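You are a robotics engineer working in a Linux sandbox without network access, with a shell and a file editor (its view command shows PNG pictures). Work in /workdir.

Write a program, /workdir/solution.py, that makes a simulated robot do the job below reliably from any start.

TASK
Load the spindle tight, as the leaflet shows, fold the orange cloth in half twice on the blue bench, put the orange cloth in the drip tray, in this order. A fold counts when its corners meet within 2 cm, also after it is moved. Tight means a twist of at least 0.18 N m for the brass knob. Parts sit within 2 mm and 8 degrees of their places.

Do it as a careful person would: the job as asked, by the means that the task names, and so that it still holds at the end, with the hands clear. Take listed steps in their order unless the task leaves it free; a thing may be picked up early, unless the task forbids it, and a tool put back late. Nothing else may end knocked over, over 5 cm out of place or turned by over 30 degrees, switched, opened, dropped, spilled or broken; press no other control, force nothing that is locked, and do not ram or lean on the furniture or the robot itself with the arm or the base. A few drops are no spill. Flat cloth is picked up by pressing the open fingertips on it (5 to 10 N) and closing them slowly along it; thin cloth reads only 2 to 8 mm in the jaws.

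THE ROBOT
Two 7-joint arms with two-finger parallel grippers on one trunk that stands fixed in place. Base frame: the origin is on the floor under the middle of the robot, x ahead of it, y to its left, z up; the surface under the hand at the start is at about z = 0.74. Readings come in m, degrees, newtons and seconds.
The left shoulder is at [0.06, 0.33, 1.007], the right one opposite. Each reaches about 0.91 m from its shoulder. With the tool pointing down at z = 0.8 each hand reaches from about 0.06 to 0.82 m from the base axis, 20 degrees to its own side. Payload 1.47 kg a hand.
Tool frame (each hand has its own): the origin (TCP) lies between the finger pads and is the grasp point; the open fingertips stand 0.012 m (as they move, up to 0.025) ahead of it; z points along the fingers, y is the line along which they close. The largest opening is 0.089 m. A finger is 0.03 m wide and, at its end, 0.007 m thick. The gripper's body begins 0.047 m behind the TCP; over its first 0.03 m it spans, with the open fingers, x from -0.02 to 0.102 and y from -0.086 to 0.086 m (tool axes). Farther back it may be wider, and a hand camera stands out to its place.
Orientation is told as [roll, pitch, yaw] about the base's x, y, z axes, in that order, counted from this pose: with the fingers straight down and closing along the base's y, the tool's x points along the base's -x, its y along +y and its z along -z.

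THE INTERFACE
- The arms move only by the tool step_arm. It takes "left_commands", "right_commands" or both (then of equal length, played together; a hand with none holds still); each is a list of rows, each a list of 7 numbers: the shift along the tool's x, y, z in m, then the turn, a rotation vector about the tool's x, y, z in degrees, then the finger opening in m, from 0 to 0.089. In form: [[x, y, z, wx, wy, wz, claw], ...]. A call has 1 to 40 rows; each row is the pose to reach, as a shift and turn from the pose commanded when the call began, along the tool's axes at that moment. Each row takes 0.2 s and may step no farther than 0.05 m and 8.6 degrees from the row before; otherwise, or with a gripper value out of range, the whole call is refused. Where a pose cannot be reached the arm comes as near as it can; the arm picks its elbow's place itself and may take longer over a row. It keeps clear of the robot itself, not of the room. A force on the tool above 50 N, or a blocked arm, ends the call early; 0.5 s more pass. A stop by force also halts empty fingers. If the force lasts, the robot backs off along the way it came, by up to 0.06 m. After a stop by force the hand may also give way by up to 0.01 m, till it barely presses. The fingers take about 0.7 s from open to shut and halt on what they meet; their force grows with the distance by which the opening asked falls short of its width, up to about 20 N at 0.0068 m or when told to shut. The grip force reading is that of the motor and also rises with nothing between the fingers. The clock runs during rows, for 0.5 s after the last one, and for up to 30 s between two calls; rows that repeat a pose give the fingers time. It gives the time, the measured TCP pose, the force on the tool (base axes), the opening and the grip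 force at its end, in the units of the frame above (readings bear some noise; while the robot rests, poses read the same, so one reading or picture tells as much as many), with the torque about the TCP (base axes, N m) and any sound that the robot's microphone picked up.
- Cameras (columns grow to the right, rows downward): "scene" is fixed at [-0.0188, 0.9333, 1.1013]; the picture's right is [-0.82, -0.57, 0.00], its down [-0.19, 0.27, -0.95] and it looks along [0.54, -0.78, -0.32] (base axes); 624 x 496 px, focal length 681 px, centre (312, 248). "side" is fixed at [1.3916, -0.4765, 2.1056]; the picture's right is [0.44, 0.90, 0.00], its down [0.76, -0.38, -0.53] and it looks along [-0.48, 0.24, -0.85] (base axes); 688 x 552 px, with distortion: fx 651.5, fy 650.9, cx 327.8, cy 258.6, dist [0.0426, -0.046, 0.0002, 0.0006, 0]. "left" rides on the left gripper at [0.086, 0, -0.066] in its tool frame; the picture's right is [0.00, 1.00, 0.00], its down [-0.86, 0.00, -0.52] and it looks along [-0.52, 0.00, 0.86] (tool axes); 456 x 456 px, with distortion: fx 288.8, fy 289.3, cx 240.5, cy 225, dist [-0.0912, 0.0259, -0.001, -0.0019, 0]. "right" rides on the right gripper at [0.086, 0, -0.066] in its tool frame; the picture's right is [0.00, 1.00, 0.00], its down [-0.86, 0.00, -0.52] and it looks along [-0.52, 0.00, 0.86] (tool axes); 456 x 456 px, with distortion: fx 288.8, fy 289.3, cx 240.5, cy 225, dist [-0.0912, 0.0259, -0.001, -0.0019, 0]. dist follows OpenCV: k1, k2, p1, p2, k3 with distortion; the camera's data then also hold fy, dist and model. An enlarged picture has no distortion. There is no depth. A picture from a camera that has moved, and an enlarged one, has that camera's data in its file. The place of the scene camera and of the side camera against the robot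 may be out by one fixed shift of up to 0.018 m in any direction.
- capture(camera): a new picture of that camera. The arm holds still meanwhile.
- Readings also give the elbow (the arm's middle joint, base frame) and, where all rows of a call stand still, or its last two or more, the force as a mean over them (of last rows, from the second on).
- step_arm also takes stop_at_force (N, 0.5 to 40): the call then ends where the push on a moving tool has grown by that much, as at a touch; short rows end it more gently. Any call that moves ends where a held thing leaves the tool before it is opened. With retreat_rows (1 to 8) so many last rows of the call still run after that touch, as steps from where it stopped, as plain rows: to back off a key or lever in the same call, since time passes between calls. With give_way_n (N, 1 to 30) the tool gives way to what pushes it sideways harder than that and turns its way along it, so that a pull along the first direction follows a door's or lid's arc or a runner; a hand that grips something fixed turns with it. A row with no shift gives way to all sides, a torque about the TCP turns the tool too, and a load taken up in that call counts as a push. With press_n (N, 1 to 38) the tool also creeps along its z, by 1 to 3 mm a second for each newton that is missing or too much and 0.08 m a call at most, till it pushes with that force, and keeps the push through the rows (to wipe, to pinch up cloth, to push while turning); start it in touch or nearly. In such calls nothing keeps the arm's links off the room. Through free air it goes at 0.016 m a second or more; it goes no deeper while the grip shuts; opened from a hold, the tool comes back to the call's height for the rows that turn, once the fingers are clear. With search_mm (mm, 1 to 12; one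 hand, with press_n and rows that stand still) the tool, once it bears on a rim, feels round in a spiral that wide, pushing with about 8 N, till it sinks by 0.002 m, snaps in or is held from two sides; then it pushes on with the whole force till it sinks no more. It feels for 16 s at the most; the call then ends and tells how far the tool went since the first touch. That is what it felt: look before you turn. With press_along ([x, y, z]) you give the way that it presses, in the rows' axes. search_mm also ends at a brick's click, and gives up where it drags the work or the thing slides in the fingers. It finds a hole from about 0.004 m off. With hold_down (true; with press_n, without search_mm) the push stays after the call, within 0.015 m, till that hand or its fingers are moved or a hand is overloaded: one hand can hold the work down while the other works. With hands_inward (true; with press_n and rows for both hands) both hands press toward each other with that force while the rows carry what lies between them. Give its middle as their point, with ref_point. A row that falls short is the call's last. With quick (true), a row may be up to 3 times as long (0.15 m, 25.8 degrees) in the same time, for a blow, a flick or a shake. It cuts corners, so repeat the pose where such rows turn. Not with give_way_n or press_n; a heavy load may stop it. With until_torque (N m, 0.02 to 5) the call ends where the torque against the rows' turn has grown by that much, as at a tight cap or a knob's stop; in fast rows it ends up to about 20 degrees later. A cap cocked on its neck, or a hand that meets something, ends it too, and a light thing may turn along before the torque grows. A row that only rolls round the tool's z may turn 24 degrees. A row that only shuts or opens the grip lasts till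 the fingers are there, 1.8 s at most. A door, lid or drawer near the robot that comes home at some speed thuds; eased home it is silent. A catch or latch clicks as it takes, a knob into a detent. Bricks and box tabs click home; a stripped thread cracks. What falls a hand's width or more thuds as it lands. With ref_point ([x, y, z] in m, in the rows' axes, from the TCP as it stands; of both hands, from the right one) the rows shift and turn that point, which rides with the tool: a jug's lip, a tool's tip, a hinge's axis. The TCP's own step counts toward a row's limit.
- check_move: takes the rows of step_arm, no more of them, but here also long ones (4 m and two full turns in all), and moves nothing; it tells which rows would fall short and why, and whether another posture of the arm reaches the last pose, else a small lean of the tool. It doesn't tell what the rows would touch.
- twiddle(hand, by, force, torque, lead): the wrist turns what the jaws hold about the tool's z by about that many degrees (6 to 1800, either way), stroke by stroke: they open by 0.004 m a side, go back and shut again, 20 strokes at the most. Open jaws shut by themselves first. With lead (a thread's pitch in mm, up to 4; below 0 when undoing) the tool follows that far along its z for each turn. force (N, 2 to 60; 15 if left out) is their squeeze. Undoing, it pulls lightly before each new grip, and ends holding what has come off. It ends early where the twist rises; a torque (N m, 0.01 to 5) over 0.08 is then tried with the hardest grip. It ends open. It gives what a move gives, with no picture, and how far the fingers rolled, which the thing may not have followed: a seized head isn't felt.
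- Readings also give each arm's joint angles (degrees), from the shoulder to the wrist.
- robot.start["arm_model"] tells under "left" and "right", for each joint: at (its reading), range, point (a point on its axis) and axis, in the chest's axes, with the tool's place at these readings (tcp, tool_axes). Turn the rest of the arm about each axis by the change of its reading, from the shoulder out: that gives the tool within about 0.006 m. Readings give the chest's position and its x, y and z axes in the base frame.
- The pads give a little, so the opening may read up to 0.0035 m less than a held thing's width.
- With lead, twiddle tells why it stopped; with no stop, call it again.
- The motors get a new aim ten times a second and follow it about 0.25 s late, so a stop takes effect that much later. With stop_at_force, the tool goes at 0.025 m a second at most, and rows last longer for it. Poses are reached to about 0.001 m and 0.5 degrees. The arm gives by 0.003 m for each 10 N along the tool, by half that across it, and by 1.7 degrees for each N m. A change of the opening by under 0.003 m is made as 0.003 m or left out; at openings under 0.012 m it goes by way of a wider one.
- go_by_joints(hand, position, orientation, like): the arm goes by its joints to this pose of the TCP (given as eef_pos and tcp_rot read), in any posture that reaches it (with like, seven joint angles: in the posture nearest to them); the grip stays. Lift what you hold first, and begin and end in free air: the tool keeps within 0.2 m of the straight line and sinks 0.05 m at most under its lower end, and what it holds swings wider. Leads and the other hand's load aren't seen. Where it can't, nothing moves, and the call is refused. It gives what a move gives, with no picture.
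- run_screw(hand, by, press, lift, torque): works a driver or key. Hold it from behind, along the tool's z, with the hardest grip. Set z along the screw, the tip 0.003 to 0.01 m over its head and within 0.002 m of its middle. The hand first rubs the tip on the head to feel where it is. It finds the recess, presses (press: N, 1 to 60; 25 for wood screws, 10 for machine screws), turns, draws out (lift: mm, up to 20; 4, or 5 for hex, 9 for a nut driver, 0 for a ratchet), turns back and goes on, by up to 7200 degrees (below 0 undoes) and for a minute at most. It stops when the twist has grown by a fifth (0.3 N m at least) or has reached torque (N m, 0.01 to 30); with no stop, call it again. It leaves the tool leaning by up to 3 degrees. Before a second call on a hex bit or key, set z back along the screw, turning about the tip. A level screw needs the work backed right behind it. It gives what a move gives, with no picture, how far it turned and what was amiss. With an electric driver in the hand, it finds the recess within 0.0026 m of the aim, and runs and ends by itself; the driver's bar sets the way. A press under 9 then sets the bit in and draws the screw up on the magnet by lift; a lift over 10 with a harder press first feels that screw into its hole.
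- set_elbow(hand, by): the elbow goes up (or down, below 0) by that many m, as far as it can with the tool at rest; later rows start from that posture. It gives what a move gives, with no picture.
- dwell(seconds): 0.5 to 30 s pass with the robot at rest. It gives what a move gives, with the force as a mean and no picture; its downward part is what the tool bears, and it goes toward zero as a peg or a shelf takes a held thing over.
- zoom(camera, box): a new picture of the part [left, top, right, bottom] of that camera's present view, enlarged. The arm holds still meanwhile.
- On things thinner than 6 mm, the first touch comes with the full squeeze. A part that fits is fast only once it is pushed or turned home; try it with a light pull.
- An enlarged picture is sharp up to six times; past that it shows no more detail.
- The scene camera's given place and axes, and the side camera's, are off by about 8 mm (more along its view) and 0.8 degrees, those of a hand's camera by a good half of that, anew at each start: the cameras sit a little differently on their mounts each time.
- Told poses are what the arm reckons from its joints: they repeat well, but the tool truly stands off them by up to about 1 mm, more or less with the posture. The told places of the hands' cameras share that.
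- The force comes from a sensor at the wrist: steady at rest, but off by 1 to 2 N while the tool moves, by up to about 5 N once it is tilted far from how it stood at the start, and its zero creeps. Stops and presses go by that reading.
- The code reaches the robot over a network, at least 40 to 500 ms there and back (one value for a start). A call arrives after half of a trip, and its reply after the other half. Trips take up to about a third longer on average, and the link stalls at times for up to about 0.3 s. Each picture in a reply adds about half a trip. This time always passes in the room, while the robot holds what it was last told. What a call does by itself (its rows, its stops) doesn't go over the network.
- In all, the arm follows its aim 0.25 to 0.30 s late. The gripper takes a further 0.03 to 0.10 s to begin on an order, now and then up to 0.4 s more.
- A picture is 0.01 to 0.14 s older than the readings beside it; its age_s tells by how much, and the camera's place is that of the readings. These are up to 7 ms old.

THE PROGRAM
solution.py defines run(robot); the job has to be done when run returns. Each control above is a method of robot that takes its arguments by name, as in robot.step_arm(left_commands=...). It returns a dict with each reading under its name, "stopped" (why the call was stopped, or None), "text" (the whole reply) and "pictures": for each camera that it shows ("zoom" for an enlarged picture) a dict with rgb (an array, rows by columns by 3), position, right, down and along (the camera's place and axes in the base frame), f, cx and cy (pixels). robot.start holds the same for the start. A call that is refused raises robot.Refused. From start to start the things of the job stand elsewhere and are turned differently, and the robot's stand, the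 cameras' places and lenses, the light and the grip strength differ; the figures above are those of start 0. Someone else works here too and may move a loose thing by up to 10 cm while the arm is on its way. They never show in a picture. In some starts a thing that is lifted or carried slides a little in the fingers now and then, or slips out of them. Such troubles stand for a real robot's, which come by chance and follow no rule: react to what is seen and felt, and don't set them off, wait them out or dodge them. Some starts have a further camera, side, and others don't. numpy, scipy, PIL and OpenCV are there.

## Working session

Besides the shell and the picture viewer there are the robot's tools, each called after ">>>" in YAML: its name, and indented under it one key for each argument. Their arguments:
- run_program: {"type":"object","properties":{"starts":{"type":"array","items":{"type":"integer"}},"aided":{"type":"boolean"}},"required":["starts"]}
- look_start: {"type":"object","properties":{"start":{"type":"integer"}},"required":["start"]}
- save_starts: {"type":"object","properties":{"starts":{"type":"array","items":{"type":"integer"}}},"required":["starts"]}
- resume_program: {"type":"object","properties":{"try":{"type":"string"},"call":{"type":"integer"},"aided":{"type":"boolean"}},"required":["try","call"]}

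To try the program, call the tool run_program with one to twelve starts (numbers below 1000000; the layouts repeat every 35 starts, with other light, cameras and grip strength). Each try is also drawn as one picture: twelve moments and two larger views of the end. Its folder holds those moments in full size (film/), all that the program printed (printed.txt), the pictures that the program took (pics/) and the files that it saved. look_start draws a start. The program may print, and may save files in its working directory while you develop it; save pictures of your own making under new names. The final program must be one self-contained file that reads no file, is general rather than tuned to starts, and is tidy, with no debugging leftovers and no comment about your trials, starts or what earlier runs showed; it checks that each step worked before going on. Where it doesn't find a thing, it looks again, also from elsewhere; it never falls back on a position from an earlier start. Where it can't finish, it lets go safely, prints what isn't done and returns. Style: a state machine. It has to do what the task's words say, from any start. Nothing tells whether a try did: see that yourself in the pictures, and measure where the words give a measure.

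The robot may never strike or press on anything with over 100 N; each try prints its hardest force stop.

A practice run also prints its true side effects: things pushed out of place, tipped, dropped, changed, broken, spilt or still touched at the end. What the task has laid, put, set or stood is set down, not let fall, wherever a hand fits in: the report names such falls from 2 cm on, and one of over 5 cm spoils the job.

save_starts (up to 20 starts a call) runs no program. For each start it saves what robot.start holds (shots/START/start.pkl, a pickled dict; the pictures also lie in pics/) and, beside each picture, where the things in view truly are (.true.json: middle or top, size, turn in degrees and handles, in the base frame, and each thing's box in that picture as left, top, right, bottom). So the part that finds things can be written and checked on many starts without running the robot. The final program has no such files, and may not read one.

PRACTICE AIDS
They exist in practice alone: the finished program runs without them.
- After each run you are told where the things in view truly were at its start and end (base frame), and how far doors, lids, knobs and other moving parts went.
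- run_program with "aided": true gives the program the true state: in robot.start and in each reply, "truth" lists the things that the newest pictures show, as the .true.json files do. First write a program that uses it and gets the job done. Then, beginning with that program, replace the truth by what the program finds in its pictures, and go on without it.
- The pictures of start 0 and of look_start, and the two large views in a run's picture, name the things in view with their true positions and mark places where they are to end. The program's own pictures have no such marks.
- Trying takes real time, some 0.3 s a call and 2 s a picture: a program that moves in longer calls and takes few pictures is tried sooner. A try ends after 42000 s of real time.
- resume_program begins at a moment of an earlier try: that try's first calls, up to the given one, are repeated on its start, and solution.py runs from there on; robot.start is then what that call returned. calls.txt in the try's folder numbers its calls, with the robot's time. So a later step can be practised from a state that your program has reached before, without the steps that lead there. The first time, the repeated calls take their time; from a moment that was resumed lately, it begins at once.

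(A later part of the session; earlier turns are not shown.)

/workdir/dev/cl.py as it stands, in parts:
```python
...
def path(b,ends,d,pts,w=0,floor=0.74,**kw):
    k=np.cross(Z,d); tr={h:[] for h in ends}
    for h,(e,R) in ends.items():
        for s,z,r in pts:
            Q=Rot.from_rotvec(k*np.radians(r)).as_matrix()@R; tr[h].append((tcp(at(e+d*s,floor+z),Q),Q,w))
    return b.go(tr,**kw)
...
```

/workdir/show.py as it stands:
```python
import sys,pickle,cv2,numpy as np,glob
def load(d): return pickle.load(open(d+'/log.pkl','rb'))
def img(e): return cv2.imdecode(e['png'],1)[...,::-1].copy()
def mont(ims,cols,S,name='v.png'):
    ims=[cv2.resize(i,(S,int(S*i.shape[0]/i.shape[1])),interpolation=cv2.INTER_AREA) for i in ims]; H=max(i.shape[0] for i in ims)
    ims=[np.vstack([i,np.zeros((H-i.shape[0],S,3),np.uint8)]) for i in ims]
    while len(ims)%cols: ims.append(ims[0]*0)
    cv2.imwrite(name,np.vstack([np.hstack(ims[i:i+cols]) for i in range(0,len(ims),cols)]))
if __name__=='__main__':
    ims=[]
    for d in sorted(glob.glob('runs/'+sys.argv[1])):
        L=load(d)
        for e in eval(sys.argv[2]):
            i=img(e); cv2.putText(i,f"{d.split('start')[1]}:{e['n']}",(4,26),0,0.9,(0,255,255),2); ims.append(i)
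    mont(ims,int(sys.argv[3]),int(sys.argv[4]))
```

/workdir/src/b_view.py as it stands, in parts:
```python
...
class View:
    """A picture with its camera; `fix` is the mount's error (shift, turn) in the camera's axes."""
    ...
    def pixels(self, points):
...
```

```bash
cd /workdir && tail -8 runs/031_start14/trace.txt | cut -c1-210; echo; grep ' r ' runs/031_start0/trace.txt | sed -n 2,12p | cut -c1-200;  grep ' r ' runs/031_start5/trace.txt | sed -n 5,12p | cut -c1-200; grep ' r ' runs/031_start25/trace.txt | sed -n 5,12p | cut -c1-200; grep -B2 -A2 search runs/031_start25/trace.txt | cut -c1-170
```

```text
79 140.7 step_arm l 1 {'stop_at_force': 6} [0.5304, 0.4887, 0.7671] [-0.1, 0.0, -30.0] [-0.1, 0.3, 0.2] 0.056 0.0 [-8, 24, -11, 122, 8, 34, 126] 
80 141.8 step_arm l 1  [0.5306, 0.4885, 0.7671] [0.3, 0.3, -30.0] [-0.1, -0.3, 0.2] 0.0408 23.6 [-7, 24, -11, 122, 7, 34, 126] 
81 143.8 step_arm l 7  [0.5299, 0.4873, 0.9251] [0.3, 0.3, -30.1] [-0.3, -0.1, -0.9] 0.0408 23.8 [-5, 8, -14, 115, 2, 57, 130] 
82 147.5 step_arm l 11  [0.6845, 0.1608, 0.9134] [0.3, 0.3, -30.1] [-0.7, 0.1, -0.7] 0.0408 23.6 [18, 39, -3, 71, 2, 70, 164] 
85 149.8 step_arm l 2  [0.685, 0.1604, 0.8795] [0.3, 0.3, -30.1] [-0.5, 0.1, -0.4] 0.0408 24.1 [18, 40, -4, 74, 2, 66, 164] 
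86 150.8 step_arm l 2  [0.685, 0.1607, 0.881] [-0.1, 0.0, -30.1] [-0.5, 0.2, -0.7] 0.0408 24.2 [17, 40, -3, 75, 2, 66, 164] 
87 152.2 step_arm l 1 {'stop_at_force': 3} [0.6858, 0.1604, 0.8607] [-0.1, -0.1, -30.1] [0.8, -0.3, -1.1] 0.0408 24.2 [16, 41, -1, 76, 1, 63, 165] 
88 153.5 step_arm l 2 {'stop_at_force': 4} [0.6852, 0.1604, 0.8568] [-0.1, 0.0, -30.1] [-1.1, 0.6, -1.1] 0.0408 24.0 [16, 41, -1, 76, 1, 62, 165] stopped in row 1 (left hand): the force 

150 204.7 go_by_joints r 0  [0.4263, 0.0087, 0.9711] [-0.4, 63.9, -137.5] [-0.4, 0.0, 0.5] 0.0888 0.1 [42, -1, 0, 160, 0, -42, 0] 
151 206.7 step_arm r 7  [0.4851, 0.0631, 0.7791] [-0.3, 63.9, -137.5] [-0.5, -0.2, 0.4] 0.054 0.1 [42, 48, 1, 133, 0, -65, -1] 
152 210.2 step_arm r 2 {'stop_at_force': 4} [0.5368, 0.1101, 0.779] [-0.4, 63.8, -137.5] [-0.3, -0.3, 0.1] 0.054 0.1 [41, 52, 2, 119, 0, -55, -1] 
153 211.5 step_arm r 1 {'stop_at_force': 3} [0.5362, 0.11, 0.7712] [-0.2, 63.9, -137.4] [-0.4, -0.4, 1.1] 0.054 0.2 [42, 54, 2, 118, 0, -55, -1] stopped in row 1 (right hand): the force
154 213.9 step_arm r 9 {'press_n': 20} [0.5375, 0.1114, 0.7705] [-0.2, 65.3, -137.4] [-4.9, -5.0, 18.9] 0.0559 4.0 [41, 55, 2, 117, 0, -57, -1] 
172 378.5 step_arm r 5  [0.5377, 0.1111, 0.7712] [-0.1, 64.4, -137.2] [-0.8, 0.0, 1.4] 0.054 0.1 [41, 54, 2, 118, 0, -56, -1] stopped in row 5 (right hand): the held 
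173 380.2 step_arm r 5  [0.4864, 0.0641, 0.7832] [-0.2, 63.9, -137.3] [-0.2, -0.1, 0.9] 0.054 0.0 [41, 47, 2, 133, 0, -64, -2] 
174 382.1 step_arm r 6  [0.4275, 0.0092, 0.9707] [-0.3, 63.9, -137.4] [-0.5, 0.1, 0.8] 0.054 0.0 [39, -1, 3, 160, -1, -42, 0] 
175 385.6 go_by_joints r 0  [0.3196, -0.4505, 1.0567] [0.1, 0.2, -179.9] [0.2, 0.2, 0.5] 0.054 0.0 [-4, -40, -14, 135, -9, 84, -15] 
182 396.2 step_arm r 13  [0.4491, -0.2629, 0.9138] [-0.3, -0.1, -93.4] [0.0, -0.1, 0.4] 0.0401 0.1 [25, -10, -15, 137, -4, 54, -74] 
183 397.6 step_arm r 4  [0.4489, -0.2635, 0.776] [-0.1, 0.0, -93.6] [0.2, -0.1, 0.5] 0.0401 0.1 [25, 8, -14, 145, 4, 28, -80] 
155 222.9 step_arm r 1 {'stop_at_force': 3} [0.5586, 0.2371, 0.7709] [0.3, 63.8, -131.1] [-0.8, -3.4, -0.1] 0.054 0.1 [41, 64, 12, 91, 5, -39, -15] stopped in row 1 (right hand): the force
156 225.3 step_arm r 9 {'press_n': 20} [0.5629, 0.2405, 0.7698] [0.2, 66.5, -131.4] [-0.9, -4.1, 18.5] 0.0543 0.9 [41, 67, 13, 89, 4, -42, -15] 
174 388.7 step_arm r 5  [0.5617, 0.2403, 0.7705] [0.2, 65.2, -131.1] [2.2, 0.4, 7.3] 0.0536 0.0 [41, 66, 13, 90, 4, -40, -15] 
175 390.3 step_arm r 5  [0.5135, 0.1847, 0.7735] [-0.1, 62.7, -131.3] [-1.1, -2.7, -0.8] 0.054 0.0 [38, 56, 14, 110, 4, -48, -14] 
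145 226.8 step_arm r 2 {'stop_at_force': 4} [0.3084, 0.3057, 0.7799] [0.3, 64.0, -111.4] [-0.4, 0.5, -0.5] 0.054 0.0 [67, 55, 2, 111, 1, -50, -2] 
146 228.2 step_arm r 1 {'stop_at_force': 3} [0.3085, 0.3058, 0.7702] [0.3, 64.0, -111.3] [0.0, 0.6, 0.4] 0.054 0.0 [67, 56, 2, 110, 1, -51, -2] stopped in row 1 (right hand): the force
147 230.6 step_arm r 9 {'press_n': 20} [0.3118, 0.3103, 0.7693] [0.5, 66.2, -111.1] [1.6, 0.0, 20.0] 0.0543 1.0 [67, 59, 2, 108, 1, -53, -2] 
165 397.1 step_arm r 5  [0.3088, 0.3095, 0.7697] [0.5, 65.1, -111.0] [1.1, 3.9, 7.1] 0.054 0.0 [67, 58, 2, 109, 1, -52, -3] 
166 398.7 step_arm r 5  [0.2859, 0.2413, 0.7765] [-0.2, 63.0, -111.6] [0.3, -0.6, -0.2] 0.054 0.0 [66, 50, 3, 126, 0, -59, -2] 
167 400.6 step_arm r 6  [0.2587, 0.1699, 0.966] [-0.2, 63.0, -111.7] [0.6, -0.2, -0.1] 0.054 0.0 [63, 5, 6, 152, 0, -40, 0] 
168 404.0 go_by_joints r 0  [0.3196, -0.4509, 1.0565] [0.0, 0.0, 179.8] [0.0, -0.4, -0.1] 0.054 0.1 [-5, -40, -14, 135, -9, 84, -14] 
49 70.6 step_arm l 2  [0.3124, 0.341, 0.8816] [0.0, -21.9, -59.9] [0.0, 0.3, -2.0] 0.0492 23.6 [4, -50, -27, 172, 1, 48, 105] 
50 71.8 step_arm l 1 {'stop_at_force': 3} [0.3126, 0.3413, 0.8752] [0.0, -21.9, -60.0] [0.2, 0.3, -1.6] 0.0492 22.4 [5, -49, -28, 173, 1, 47, 104] stopped in row 1 (left 
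51 84.4 step_arm l 4 {'press_n': 5, 'search_mm': 4} [0.3123, 0.3411, 0.7948] [0.0, -22.0, -59.9] [-0.1, 0.2, -1.6] 0.0492 22.5 [16, -30, -40, 178, 8, 23, 92] 
52 85.6 step_arm l 1 {'stop_at_force': 4} [0.3124, 0.3414, 0.7899] [0.1, -22.0, -60.0] [0.0, 0.3, -1.4] 0.0492 23.1 [18, -29, -41, 178, 9, 21, 91] stopped in row 1 (left 
53 87.4 step_arm l 1  [0.3115, 0.3419, 0.7894] [0.0, -22.0, -60.0] [0.1, 0.4, 0.0] 0.06 0.1 [17, -29, -41, 178, 9, 21, 91] 
--
68 105.3 step_arm l 2  [0.3193, 0.332, 0.8813] [0.0, -0.1, -59.9] [-0.1, 0.2, 0.1] 0.0168 19.7 [5, -38, -5, 164, -4, 53, 123] 
69 106.5 step_arm l 1 {'stop_at_force': 3} [0.3194, 0.3323, 0.8755] [0.0, -0.1, -59.9] [-0.4, 0.2, -0.3] 0.0168 19.7 [4, -37, -5, 165, -4, 52, 123] stopped in row 1 (left
70 115.3 step_arm l 4 {'press_n': 5, 'search_mm': 4} [0.3186, 0.3325, 0.8088] [-0.9, 0.0, -59.9] [-0.3, -1.1, 4.7] 0.0168 19.5 [4, -24, -6, 170, -3, 35, 122] 
71 116.3 step_arm l 1 {'stop_at_force': 4} [0.318, 0.3321, 0.8089] [-1.0, 0.2, -59.9] [0.1, -0.3, 1.2] 0.0168 19.8 [4, -24, -6, 170, -3, 35, 122] stopped in row 1 (left h
72 117.3 step_arm l 1  [0.3169, 0.3319, 0.8089] [-1.0, 0.2, -59.9] [-0.1, 0.1, 0.1] 0.0279 0.1 [4, -24, -6, 170, -3, 36, 122] 
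--
88 137.3 step_arm l 2  [0.3183, 0.3326, 0.8805] [0.1, -0.2, -59.9] [-0.1, 0.2, -0.5] 0.0399 24.8 [4, -38, -5, 165, -4, 53, 123] 
89 138.5 step_arm l 1 {'stop_at_force': 3} [0.3184, 0.3327, 0.8735] [0.0, -0.1, -59.9] [-1.3, 0.3, -1.2] 0.0399 24.3 [4, -37, -5, 165, -4, 52, 123] stopped in row 1 (left
90 160.5 step_arm l 4 {'press_n': 5, 'search_mm': 4} [0.3194, 0.3326, 0.8219] [-0.1, -0.2, -59.1] [-0.4, 0.0, 3.0] 0.0396 24.2 [3, -27, -4, 170, -3, 38, 122] 
91 161.5 step_arm l 1 {'stop_at_force': 4} [0.3193, 0.3324, 0.822] [-0.1, -0.1, -59.5] [0.0, 0.5, 0.7] 0.0396 24.1 [3, -28, -4, 170, -3, 38, 122] stopped in row 1 (left h
92 162.5 step_arm l 1  [0.3192, 0.3324, 0.8219] [-0.1, -0.1, -60.0] [-0.1, 0.0, -0.1] 0.0519 0.0 [3, -28, -4, 170, -3, 38, 121] 
```

```bash
cd /workdir && cat > dev/data.py <<'E'
import pickle,glob,json,cv2,numpy as np,sys
sys.path.insert(0,'/workdir')
def src(*names):
    g={'note':lambda *a:None}
    exec(''.join(open(f'/workdir/src/{n}.py').read() for n in names),g); return g
def logs(pat):
    for d in sorted(glob.glob('/workdir/runs/'+pat),key=lambda d:(d.split('/')[-1][:3],int(d.split('start')[1]))):
        try: L=pickle.load(open(d+'/log.pkl','rb'))
        except Exception: continue
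        for e in L: e['pic']['rgb']=cv2.imdecode(e['png'],1); e['run']=d.split('/')[-1]
        yield d.split('/')[-1],L
def shots(cam):
    for n in range(40):
        st=pickle.load(open(f'/workdir/shots/{n}/start.pkl','rb'))
        yield n,st['pictures'][cam],json.load(open(f'/workdir/shots/{n}/pics/000_{cam}.true.json'))['things']
E
python3 - <<'E'
import sys; sys.path.insert(0,'dev')
from data import *
from show import mont
mont([p['rgb'][::-1,::-1,::-1].copy() for n,p,T in shots('left')],10,180)
E
```

```text
(no output)
```

View /workdir/v.png

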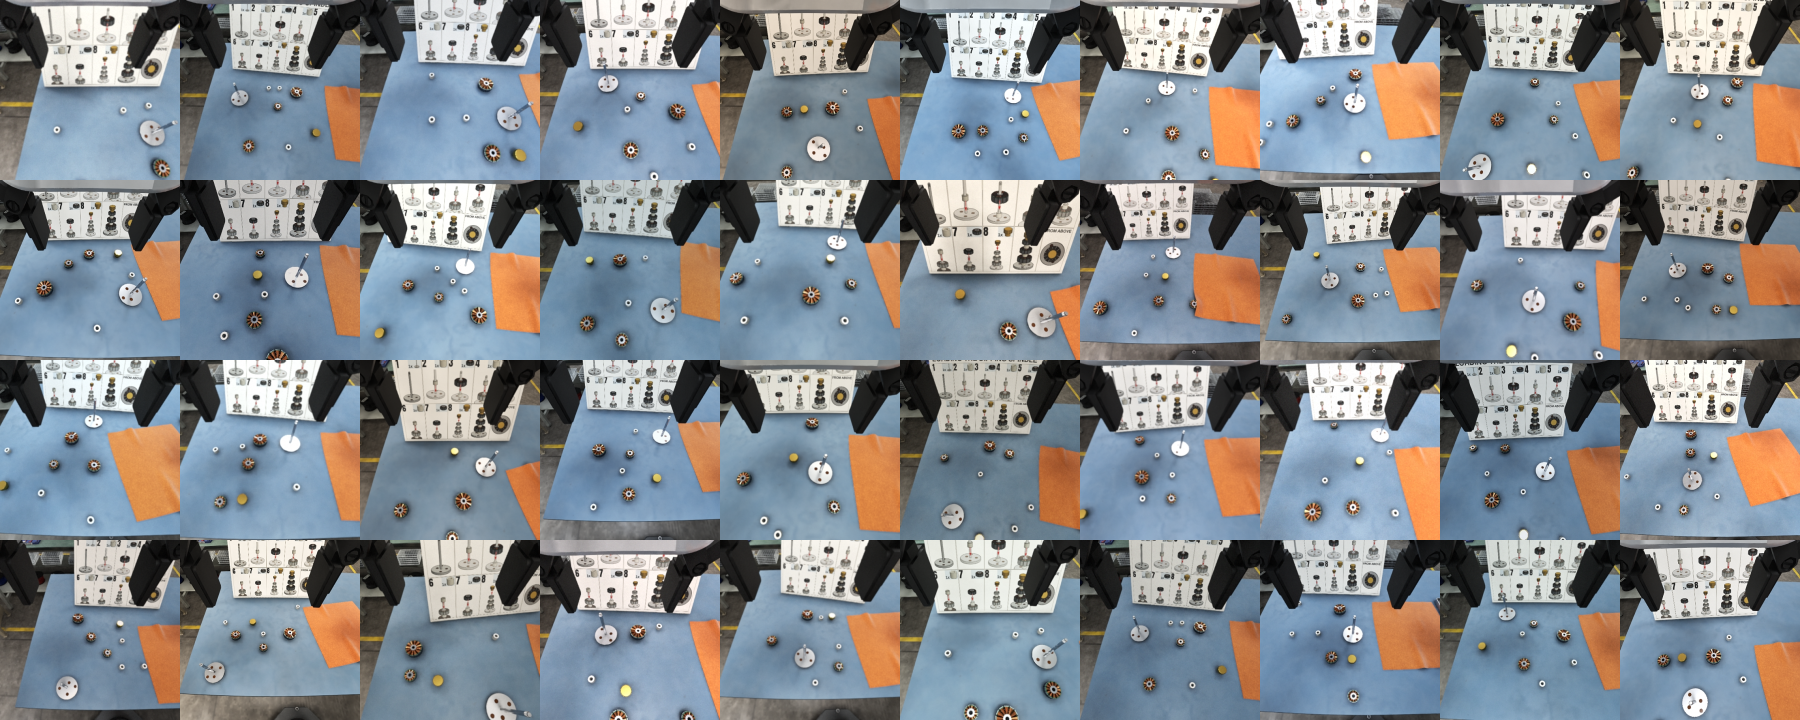

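```bash
cd /workdir && python3 - <<'E'
import sys; sys.path.insert(0,'dev')
from data import *
g=src('a_core','b_view'); View=g['View']
rows=[]
for n,p,T in shots('left'):
    v=View(p,np.zeros(6)); rgb=cv2.GaussianBlur(p['rgb'].astype(np.float32),(0,0),0.8)+4
    s=np.log(rgb[...,2]/rgb[...,0]); t=np.log(rgb[...,1]**2/rgb[...,0]/rgb[...,2])
    def samp(P,m=s):
        uv=v.pixels(np.array(P,float)).round().astype(int); ok=(uv>0).all(1)&(uv[:,0]<455)&(uv[:,1]<300); return m[uv[ok,1],uv[ok,0]]
    P=np.random.rand(3000,3)*[0.3,0.3,0]+[0.33,0.13,0.74]
    for x in T:
        if 'centre' in x and x['name'] not in('leaflet','orange cloth'): P=P[np.linalg.norm(P[:,:2]-x['centre'][:2],axis=1)>(0.09 if 'spin' in x['name'] else 0.04)]
    b=samp(P); bt=samp(P,t); a=np.linspace(0,6.28,30); ring=lambda c,r,z:np.c_[c[0]+r*np.cos(a),c[1]+r*np.sin(a),z+0*a]
    f=lambda name,r,z:np.concatenate([[]]+[samp(ring(x['centre'],r,z)) for x in T if name in x['name']])
    q=lambda x,*k:np.round(np.percentile(x,k),2).tolist() if len(x) else None
    print(n,'bench',q(b,5,50,95),'t',q(bt,50),'disc',q(f('spin',0.027,0.748),50,80),'knob',q(f('knob',0.006,0.763),50),'stator',q(f('stator',0.011,0.757),50,90),'sp',q(f('spacer',0.006,0.754),20))
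E
```

```text
0 bench [0.24, 0.28, 0.33] t [0.04] disc [0.01, 0.01] knob None stator [-0.77, -0.32] sp [-0.02]
1 bench [0.33, 0.36, 0.4] t [0.05] disc [0.04, 0.05] knob [-1.0] stator [-0.37, -0.2] sp [0.02]
2 bench [0.31, 0.36, 0.42] t [0.03] disc [0.07, 0.08] knob [-0.87] stator [-0.43, 0.06] sp [0.04]
3 bench [0.28, 0.33, 0.38] t [0.02] disc [0.01, 0.02] knob [-1.01] stator [-0.38, -0.03] sp [-0.01]
4 bench [0.17, 0.21, 0.25] t [0.05] disc [-0.08, -0.07] knob [-1.06] stator [-0.61, -0.07] sp [-0.13]
5 bench [-0.98, 0.43, 0.47] t [0.06] disc [0.0, 0.05] knob [-0.66] stator [-0.34, 0.12] sp [0.02]
6 bench [0.24, 0.27, 0.31] t [0.04] disc [-0.0, 0.0] knob None stator [-0.53, -0.1] sp [-0.02]
7 bench [0.29, 0.34, 0.39] t [0.04] disc [-0.0, 0.0] knob [-0.06] stator [-0.35, -0.04] sp [-0.0]
8 bench [0.27, 0.31, 0.34] t [0.06] disc [0.02, 0.02] knob [0.02] stator [-0.42, -0.13] sp [-0.0]
9 bench [0.21, 0.25, 0.28] t [0.05] disc [-0.05, -0.0] knob [-1.08] stator [-0.58, -0.09] sp [-0.03]
10 bench [0.29, 0.35, 0.4] t [0.05] disc [0.04, 0.05] knob [0.02] stator [-0.02, 0.34] sp [0.0]
11 bench [0.35, 0.4, 0.43] t [0.03] disc [-0.03, -0.01] knob [-0.87] stator [-0.4, 0.06] sp [-0.01]
12 bench [0.3, 0.35, 0.39] t [0.06] disc [0.0, 0.0] knob [-0.92] stator [-0.32, 0.04] sp [-0.01]
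13 bench [-1.0, 0.37, 0.43] t [0.08] disc [0.09, 0.1] knob [-0.49] stator [-0.64, -0.14] sp [0.08]
14 bench [0.29, 0.34, 0.38] t [0.06] disc [0.0, 0.0] knob [-0.01] stator [-0.23, 0.04] sp [-0.02]
15 bench [0.21, 0.26, 0.29] t [0.04] disc [-0.05, -0.05] knob [-1.09] stator [-0.67, -0.04] sp None
16 bench [0.26, 0.3, 0.35] t [0.0] disc [-0.02, 0.03] knob [-0.74] stator [-0.49, -0.06] sp [-0.01]
17 bench [0.26, 0.3, 0.35] t [0.04] disc [0.01, 0.01] knob [-0.69] stator [-0.43, 0.19] sp [-0.01]
18 bench [0.26, 0.32, 0.35] t [0.01] disc [0.01, 0.08] knob [-0.17] stator [-0.24, 0.33] sp [0.0]
19 bench [0.22, 0.27, 0.31] t [0.04] disc [-0.05, -0.04] knob [-0.98] stator [-0.43, -0.06] sp [-0.1]
20 bench [0.35, 0.41, 0.45] t [0.07] disc [0.02, 0.06] knob [-0.89] stator [-0.22, 0.15] sp [0.07]
21 bench [0.32, 0.37, 0.41] t [0.05] disc [0.0, 0.0] knob [-0.96] stator [-0.44, -0.05] sp [0.02]
22 bench [0.22, 0.26, 0.29] t [0.05] disc [-0.04, -0.03] knob [-0.42] stator [-0.28, -0.02] sp None
23 bench [0.02, 0.4, 0.46] t [0.04] disc [0.03, 0.05] knob [-0.75] stator [-0.4, 0.01] sp [0.03]
24 bench [0.27, 0.32, 0.36] t [0.07] disc [-0.02, -0.0] knob [-0.91] stator [-0.17, 0.11] sp [-0.02]
25 bench [0.27, 0.3, 0.34] t [0.07] disc [-0.02, -0.02] knob [-0.09] stator [-0.41, -0.1] sp [-0.04]
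26 bench [0.32, 0.37, 0.4] t [0.02] disc [0.0, 0.01] knob [-0.93] stator [-0.23, 0.0] sp [0.01]
27 bench [0.28, 0.32, 0.35] t [0.02] disc [0.0, 0.01] knob [-0.13] stator [-0.32, 0.05] sp [-0.02]
28 bench [0.05, 0.46, 0.49] t [0.05] disc [0.08, 0.12] knob [0.01] stator [-0.02, 0.35] sp [0.06]
29 bench [-0.96, 0.28, 0.34] t [0.03] disc [-0.01, -0.0] knob [-0.12] stator [-0.39, 0.13] sp [-0.01]
30 bench [0.29, 0.34, 0.38] t [0.03] disc [-0.01, 0.01] knob [-0.06] stator [-0.36, -0.07] sp [-0.05]
31 bench [0.2, 0.24, 0.29] t [0.05] disc [-0.05, -0.04] knob [-0.98] stator [-0.6, -0.26] sp [-0.02]
32 bench [0.23, 0.27, 0.3] t [0.06] disc [-0.03, 0.02] knob [-0.97] stator [-0.28, 0.19] sp [-0.04]
33 bench [0.24, 0.29, 0.34] t [0.01] disc [-0.01, 0.01] knob [-0.47] stator [-0.35, 0.25] sp [-0.01]
34 bench [0.27, 0.31, 0.36] t [0.04] disc [0.01, 0.01] knob [-0.05] stator [-0.33, 0.11] sp [-0.01]
35 bench [0.29, 0.31, 0.35] t [0.08] disc [0.02, 0.03] knob None stator [-0.56, -0.09] sp [-0.0]
36 bench [0.35, 0.38, 0.42] t [0.05] disc [0.04, 0.04] knob [-1.01] stator [-0.46, -0.25] sp [-0.02]
37 bench [0.39, 0.45, 0.48] t [0.04] disc [0.01, 0.05] knob [-0.84] stator [-0.51, -0.11] sp [0.02]
38 bench [0.36, 0.4, 0.45] t [0.08] disc [0.06, 0.07] knob [-0.88] stator [-0.24, 0.07] sp [0.03]
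39 bench [0.32, 0.36, 0.4] t [0.04] disc [0.0, 0.03] knob [-0.97] stator [-0.42, -0.0] sp [-0.0]
```

```bash
cd /workdir && ls && cat src/a_core.py
```

```text
__pycache__
bld
dbgs
dev
dump.py
dump.txt
dump2.py
last
lg
m_scene.png
mk
mont.py
montn.py
pics
rep
runs
shots
show.py
solution.py
src
start0
v.png
v1.png
"""Loads the dipping spindle, folds the orange cloth twice and lays it in the drip tray.

Lengths are in metres, angles in degrees, places in the base frame unless said otherwise.
"""
from itertools import product
from typing import NamedTuple

import cv2
import numpy as np
from scipy.optimize import least_squares
from scipy.spatial.transform import Rotation

# ---------------------------------------------------------------------------------------------
# The things of the job
# ---------------------------------------------------------------------------------------------

LEFT, RIGHT = 'left', 'right'
UP = np.array([0.0, 0.0, 1.0])
BENCH = 0.74
SHAFT_TIP = BENCH + 0.110
TRAVEL = SHAFT_TIP + 0.04           # fingertips at this height clear all but the leaflet
LEAFLET_HEIGHT, LEAFLET_DEPTH, LEAFLET_LEAN = 0.265, 0.2, 30.0
TRAY_SIDE, TRAY_HEIGHT = 0.225, 0.02
THREAD_PITCH_MM = 1.25


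class Kind(NamedTuple):
    """A round thing that stands on its flat end."""
    name: str
    radius: float
    height: float


DISC = Kind('spindle', 0.035, 0.008)
SPACER = Kind('spacer', 0.008, 0.014)
LARGE = Kind('large stator', 0.024, 0.020)
MEDIUM = Kind('medium stator', 0.020, 0.017)
SMALL = Kind('small stator', 0.016, 0.015)
KNOB = Kind('knob', 0.013, 0.023)
STACK = (SPACER, LARGE, SPACER, MEDIUM, SPACER, SMALL, KNOB)     # the leaflet's order


class Thing:
    """A round thing and where it was last seen."""

    def __init__(self, kind, place):
        self.kind, self.place = kind, at(place, BENCH)


class Trouble(Exception):
    """A step did not work out."""


class Slipped(Trouble):
    """What a hand held has left its fingers."""


# ---------------------------------------------------------------------------------------------
# Geometry of the hand
# ---------------------------------------------------------------------------------------------

CAMERA_PLACE = np.array([0.086, 0.0, -0.066])
CAMERA_TILT = 31.1


def at(point, z):
    return np.array([point[0], point[1], z])


def unit(vector):
    return vector / np.linalg.norm(vector)


def heading(vector):
    return np.degrees(np.arctan2(vector[1], vector[0]))


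def direction(angle):
    return np.array([np.cos(np.radians(angle)), np.sin(np.radians(angle)), 0.0])


def tool_axes(roll, pitch, yaw):
    turn = Rotation.from_euler('xyz', [roll, pitch, yaw], degrees=True)
    return turn.as_matrix() @ np.diag([-1.0, 1.0, -1.0])


def finger_reach(width):
    """How far the fingertips stand ahead of the TCP; they swing on 55 mm links."""
    return np.sqrt(0.055 ** 2 - (width / 2 - 0.009) ** 2) - 0.030


class Pose(NamedTuple):
    """TCP and opening. At yaw 0 the camera is on the robot's side; lean tips the hand toward it."""
    point: np.ndarray
    yaw: float
    lean: float
    width: float

    @property
    def axes(self):
        return tool_axes(0.0, -self.lean, self.yaw)

    @classmethod
    def placing(cls, own, point, yaw, lean, width):
        """The pose that brings `own`, a point in the tool's frame, to `point`."""
        return cls(point - tool_axes(0.0, -lean, yaw) @ own, yaw, lean, width)

    @classmethod
    def tips(cls, point, yaw, lean, width):
        """The pose whose lowest fingertip edge is at `point`."""
        return cls.placing([0.012 * np.sign(lean), 0.0, finger_reach(width)], point, yaw, lean, width)

    def moved(self, shift):
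        return self._replace(point=self.point + shift)

    def opened(self, width):
        return self._replace(width=width)

    def toward(self, other, share):
        return Pose(*(a + (b - a) * share for a, b in zip(self, other)))

    def outline(self):
        """Points all over the hand, for clearance checks."""
        half, tip = self.width / 2, finger_reach(self.width)
        boxes = [((-0.015, 0.015), (half, half + 0.008), (tip - 0.012, tip)),
                 ((-0.015, 0.015), (half, half + 0.016), (tip - 0.040, tip - 0.012)),
                 ((-0.015, 0.015), (0.0, half + 0.030), (-0.047, tip - 0.040)),
                 ((-0.020, 0.020), (0.0, 0.080), (-0.077, -0.047)),
                 ((-0.040, 0.040), (0.0, 0.075), (-0.160, -0.077)),
                 ((-0.060, 0.090), (0.0, 0.020), (-0.140, -0.100)),
                 ((0.070, 0.105), (0.0, 0.015), (-0.100, -0.055))]
        points = np.vstack([np.mgrid[tuple(slice(a, b, 1j * (2 + (b - a) // 0.009)) for a, b in box)]
                            .reshape(3, -1).T for box in boxes])
        return np.vstack([points, points * [1, -1, 1]]) @ self.axes.T + self.point


# ---------------------------------------------------------------------------------------------
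# The arms
# ---------------------------------------------------------------------------------------------

class Arms:
    """Plays paths of poses and keeps track of what each arm was last told."""

    def __init__(self, robot):
        self.robot, self.reply = robot, robot.start
        self.shoulder, self.aim, self.aim_axes = {}, {}, {}
        for hand in (LEFT, RIGHT):
            self.shoulder[hand] = np.add(robot.start['chest position'],
                                         robot.start['arm_model'][hand]['point'][0])
            self.aim[hand] = Pose(self.point(hand), 0.0, 0.0, min(self.width(hand), 0.089))
            self.take_reading(hand)

    def call(self, name, **arguments):
        reply = getattr(self.robot, name)(**arguments)
        if 'left_eef_pos' in reply:
            self.reply = reply
        return reply

    def point(self, hand):
        return np.array(self.reply[hand + '_eef_pos'], float)

    def axes(self, hand):
        return tool_axes(*self.reply[hand + '_tcp_rot'])

    def width(self, hand):
        return self.reply[hand + '_gripper_width']

    def lift_force(self, hand):
        return self.reply[hand + '_wrist_force'][2]

    def azimuth(self, hand, point):
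        return heading(point - self.shoulder[hand])

    def wound(self, hand, pose):
        """The same pose, its yaw counted within the one full turn that the last joint allows."""
        stop = self.azimuth(hand, pose.point)
        return pose._replace(yaw=stop + (pose.yaw - stop) % 360)

    def reaches(self, hand, pose):
        """Whether the pose keeps clear of the stretched arm and of the last joint's stops."""
        along = pose.axes[:, 2]
        flange = pose.point - 0.247 * along
        outward = direction(self.azimuth(hand, flange))
        wrist = flange - 0.076 * unit(outward - (outward @ along) * along)
        turn = (pose.yaw - self.azimuth(hand, pose.point)) % 360
        return np.linalg.norm(wrist - self.shoulder[hand]) < 0.638 and 14 < turn < 346

    def take_reading(self, hand):
        """Takes the measured pose for the commanded one."""
        old, axes = self.aim[hand], self.axes(hand)
        yaw = old.yaw + (heading(axes[:, 1]) - 90 - old.yaw + 180) % 360 - 180
        self.aim[hand], self.aim_axes[hand] = old._replace(point=self.point(hand), yaw=yaw), axes

    def error(self, hand, pose):
        turn = Rotation.from_matrix(self.axes(hand).T @ pose.axes).magnitude()
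        return np.linalg.norm(self.point(hand) - pose.point), np.degrees(turn)

    def play(self, paths, step=0.04, ramp=0, hold=0, **options):
        """Moves the hands through their waypoints together; returns why it stopped early, or None.

        A row covers `step` at most. With `ramp`, each leg takes so many rows and the fingers move
        evenly over them; `hold` repeats the last pose.
        """
        tracks = [{hand: self.aim[hand] for hand in paths}]
        for goals in zip(*paths.values()):
            legs = {hand: (tracks[-1][hand], goal) for hand, goal in zip(paths, goals)}
            count = int(np.ceil(max(max(np.linalg.norm(b.point - a.point) / step, ramp, 1,
                                        np.hypot(b.yaw - a.yaw, b.lean - a.lean) / 7.5)
                                    for a, b in legs.values())))
            tracks += [{hand: (a if ramp else a.opened(b.width)).toward(b, row / count)
                        for hand, (a, b) in legs.items()} for row in range(1, count + 1)]
        tracks = tracks[1:] + tracks[-1:] * hold
        turns = any(abs(row[hand].yaw - self.aim[hand].yaw) > 150 for row in tracks for hand in row)
        size = 20 if turns else 40
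        for first in range(0, len(tracks), size):
            stopped = self._send(tracks[first:first + size], options)
            if stopped:
                return stopped
        return None

    def _send(self, rows, options):
        commands = {}
        for hand in rows[0]:
            origin, back = self.aim[hand].point, self.aim_axes[hand].T
            commands[hand + '_commands'] = [
                [*(back @ (row[hand].point - origin)).tolist(),
                 *Rotation.from_matrix(back @ row[hand].axes).as_rotvec(degrees=True).tolist(),
                 float(row[hand].width)] for row in rows]
        stopped = self.call('step_arm', **commands, **options)['stopped']
        for hand in rows[0]:
            pose = rows[-1][hand]
            if stopped:
                pose = min((row[hand] for row in rows[::-1]),
                           key=lambda pose: np.dot(self.error(hand, pose), [1, 0.001]))
            if stopped or 'press_n' in options:
                pose = pose._replace(point=self.point(hand))
            self.aim[hand], self.aim_axes[hand] = pose, pose.axes
        return stopped

    def move(self, hand, *poses, **options):
        return self.play({hand: poses}, **options)

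    def sweep(self, paths, **options):
        """Plays paths that have to be run to their end."""
        stopped = self.play(paths, **options)
        if stopped:
            raise (Slipped if 'left the tool' in stopped else Trouble)(stopped)
        for hand, poses in paths.items():
            distance, turn = self.error(hand, poses[-1])
            if distance > 0.008 or turn > 3:
                self.take_reading(hand)
                raise Trouble(f'the {hand} arm fell short')

    def go(self, hand, *poses, **options):
        self.sweep({hand: poses}, **options)

    def settle(self, hand, pose):
        """Goes to a pose in free air and takes out what is left of the error."""
        self.go(hand, pose, hold=1)
        distance, turn = self.error(hand, pose)
        if distance > 0.0005 or turn > 0.5:
            self.take_reading(hand)
            self.go(hand, pose, hold=1)

    def grip(self, hand, width):
        for _ in range(3):
            if not self.move(hand, self.aim[hand].opened(width)):
                return

    def swing(self, hand, pose, wrist=80):
        """Goes by the joints to a pose high in free air, into the posture with the elbow up."""
        pose = self.wound(hand, pose)
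        azimuth = self.azimuth(hand, pose.point)
        like = [azimuth, 0, 0, 120, 0, wrist, np.clip(pose.yaw - azimuth - 180, -170, 170)]
        self.call('go_by_joints', hand=hand, position=pose.point.tolist(),
                  orientation=[0.0, float(-pose.lean), float((pose.yaw + 180) % 360 - 180)],
                  like=[float(angle) for angle in like])
        self.aim[hand], self.aim_axes[hand] = pose.opened(self.aim[hand].width), pose.axes
```

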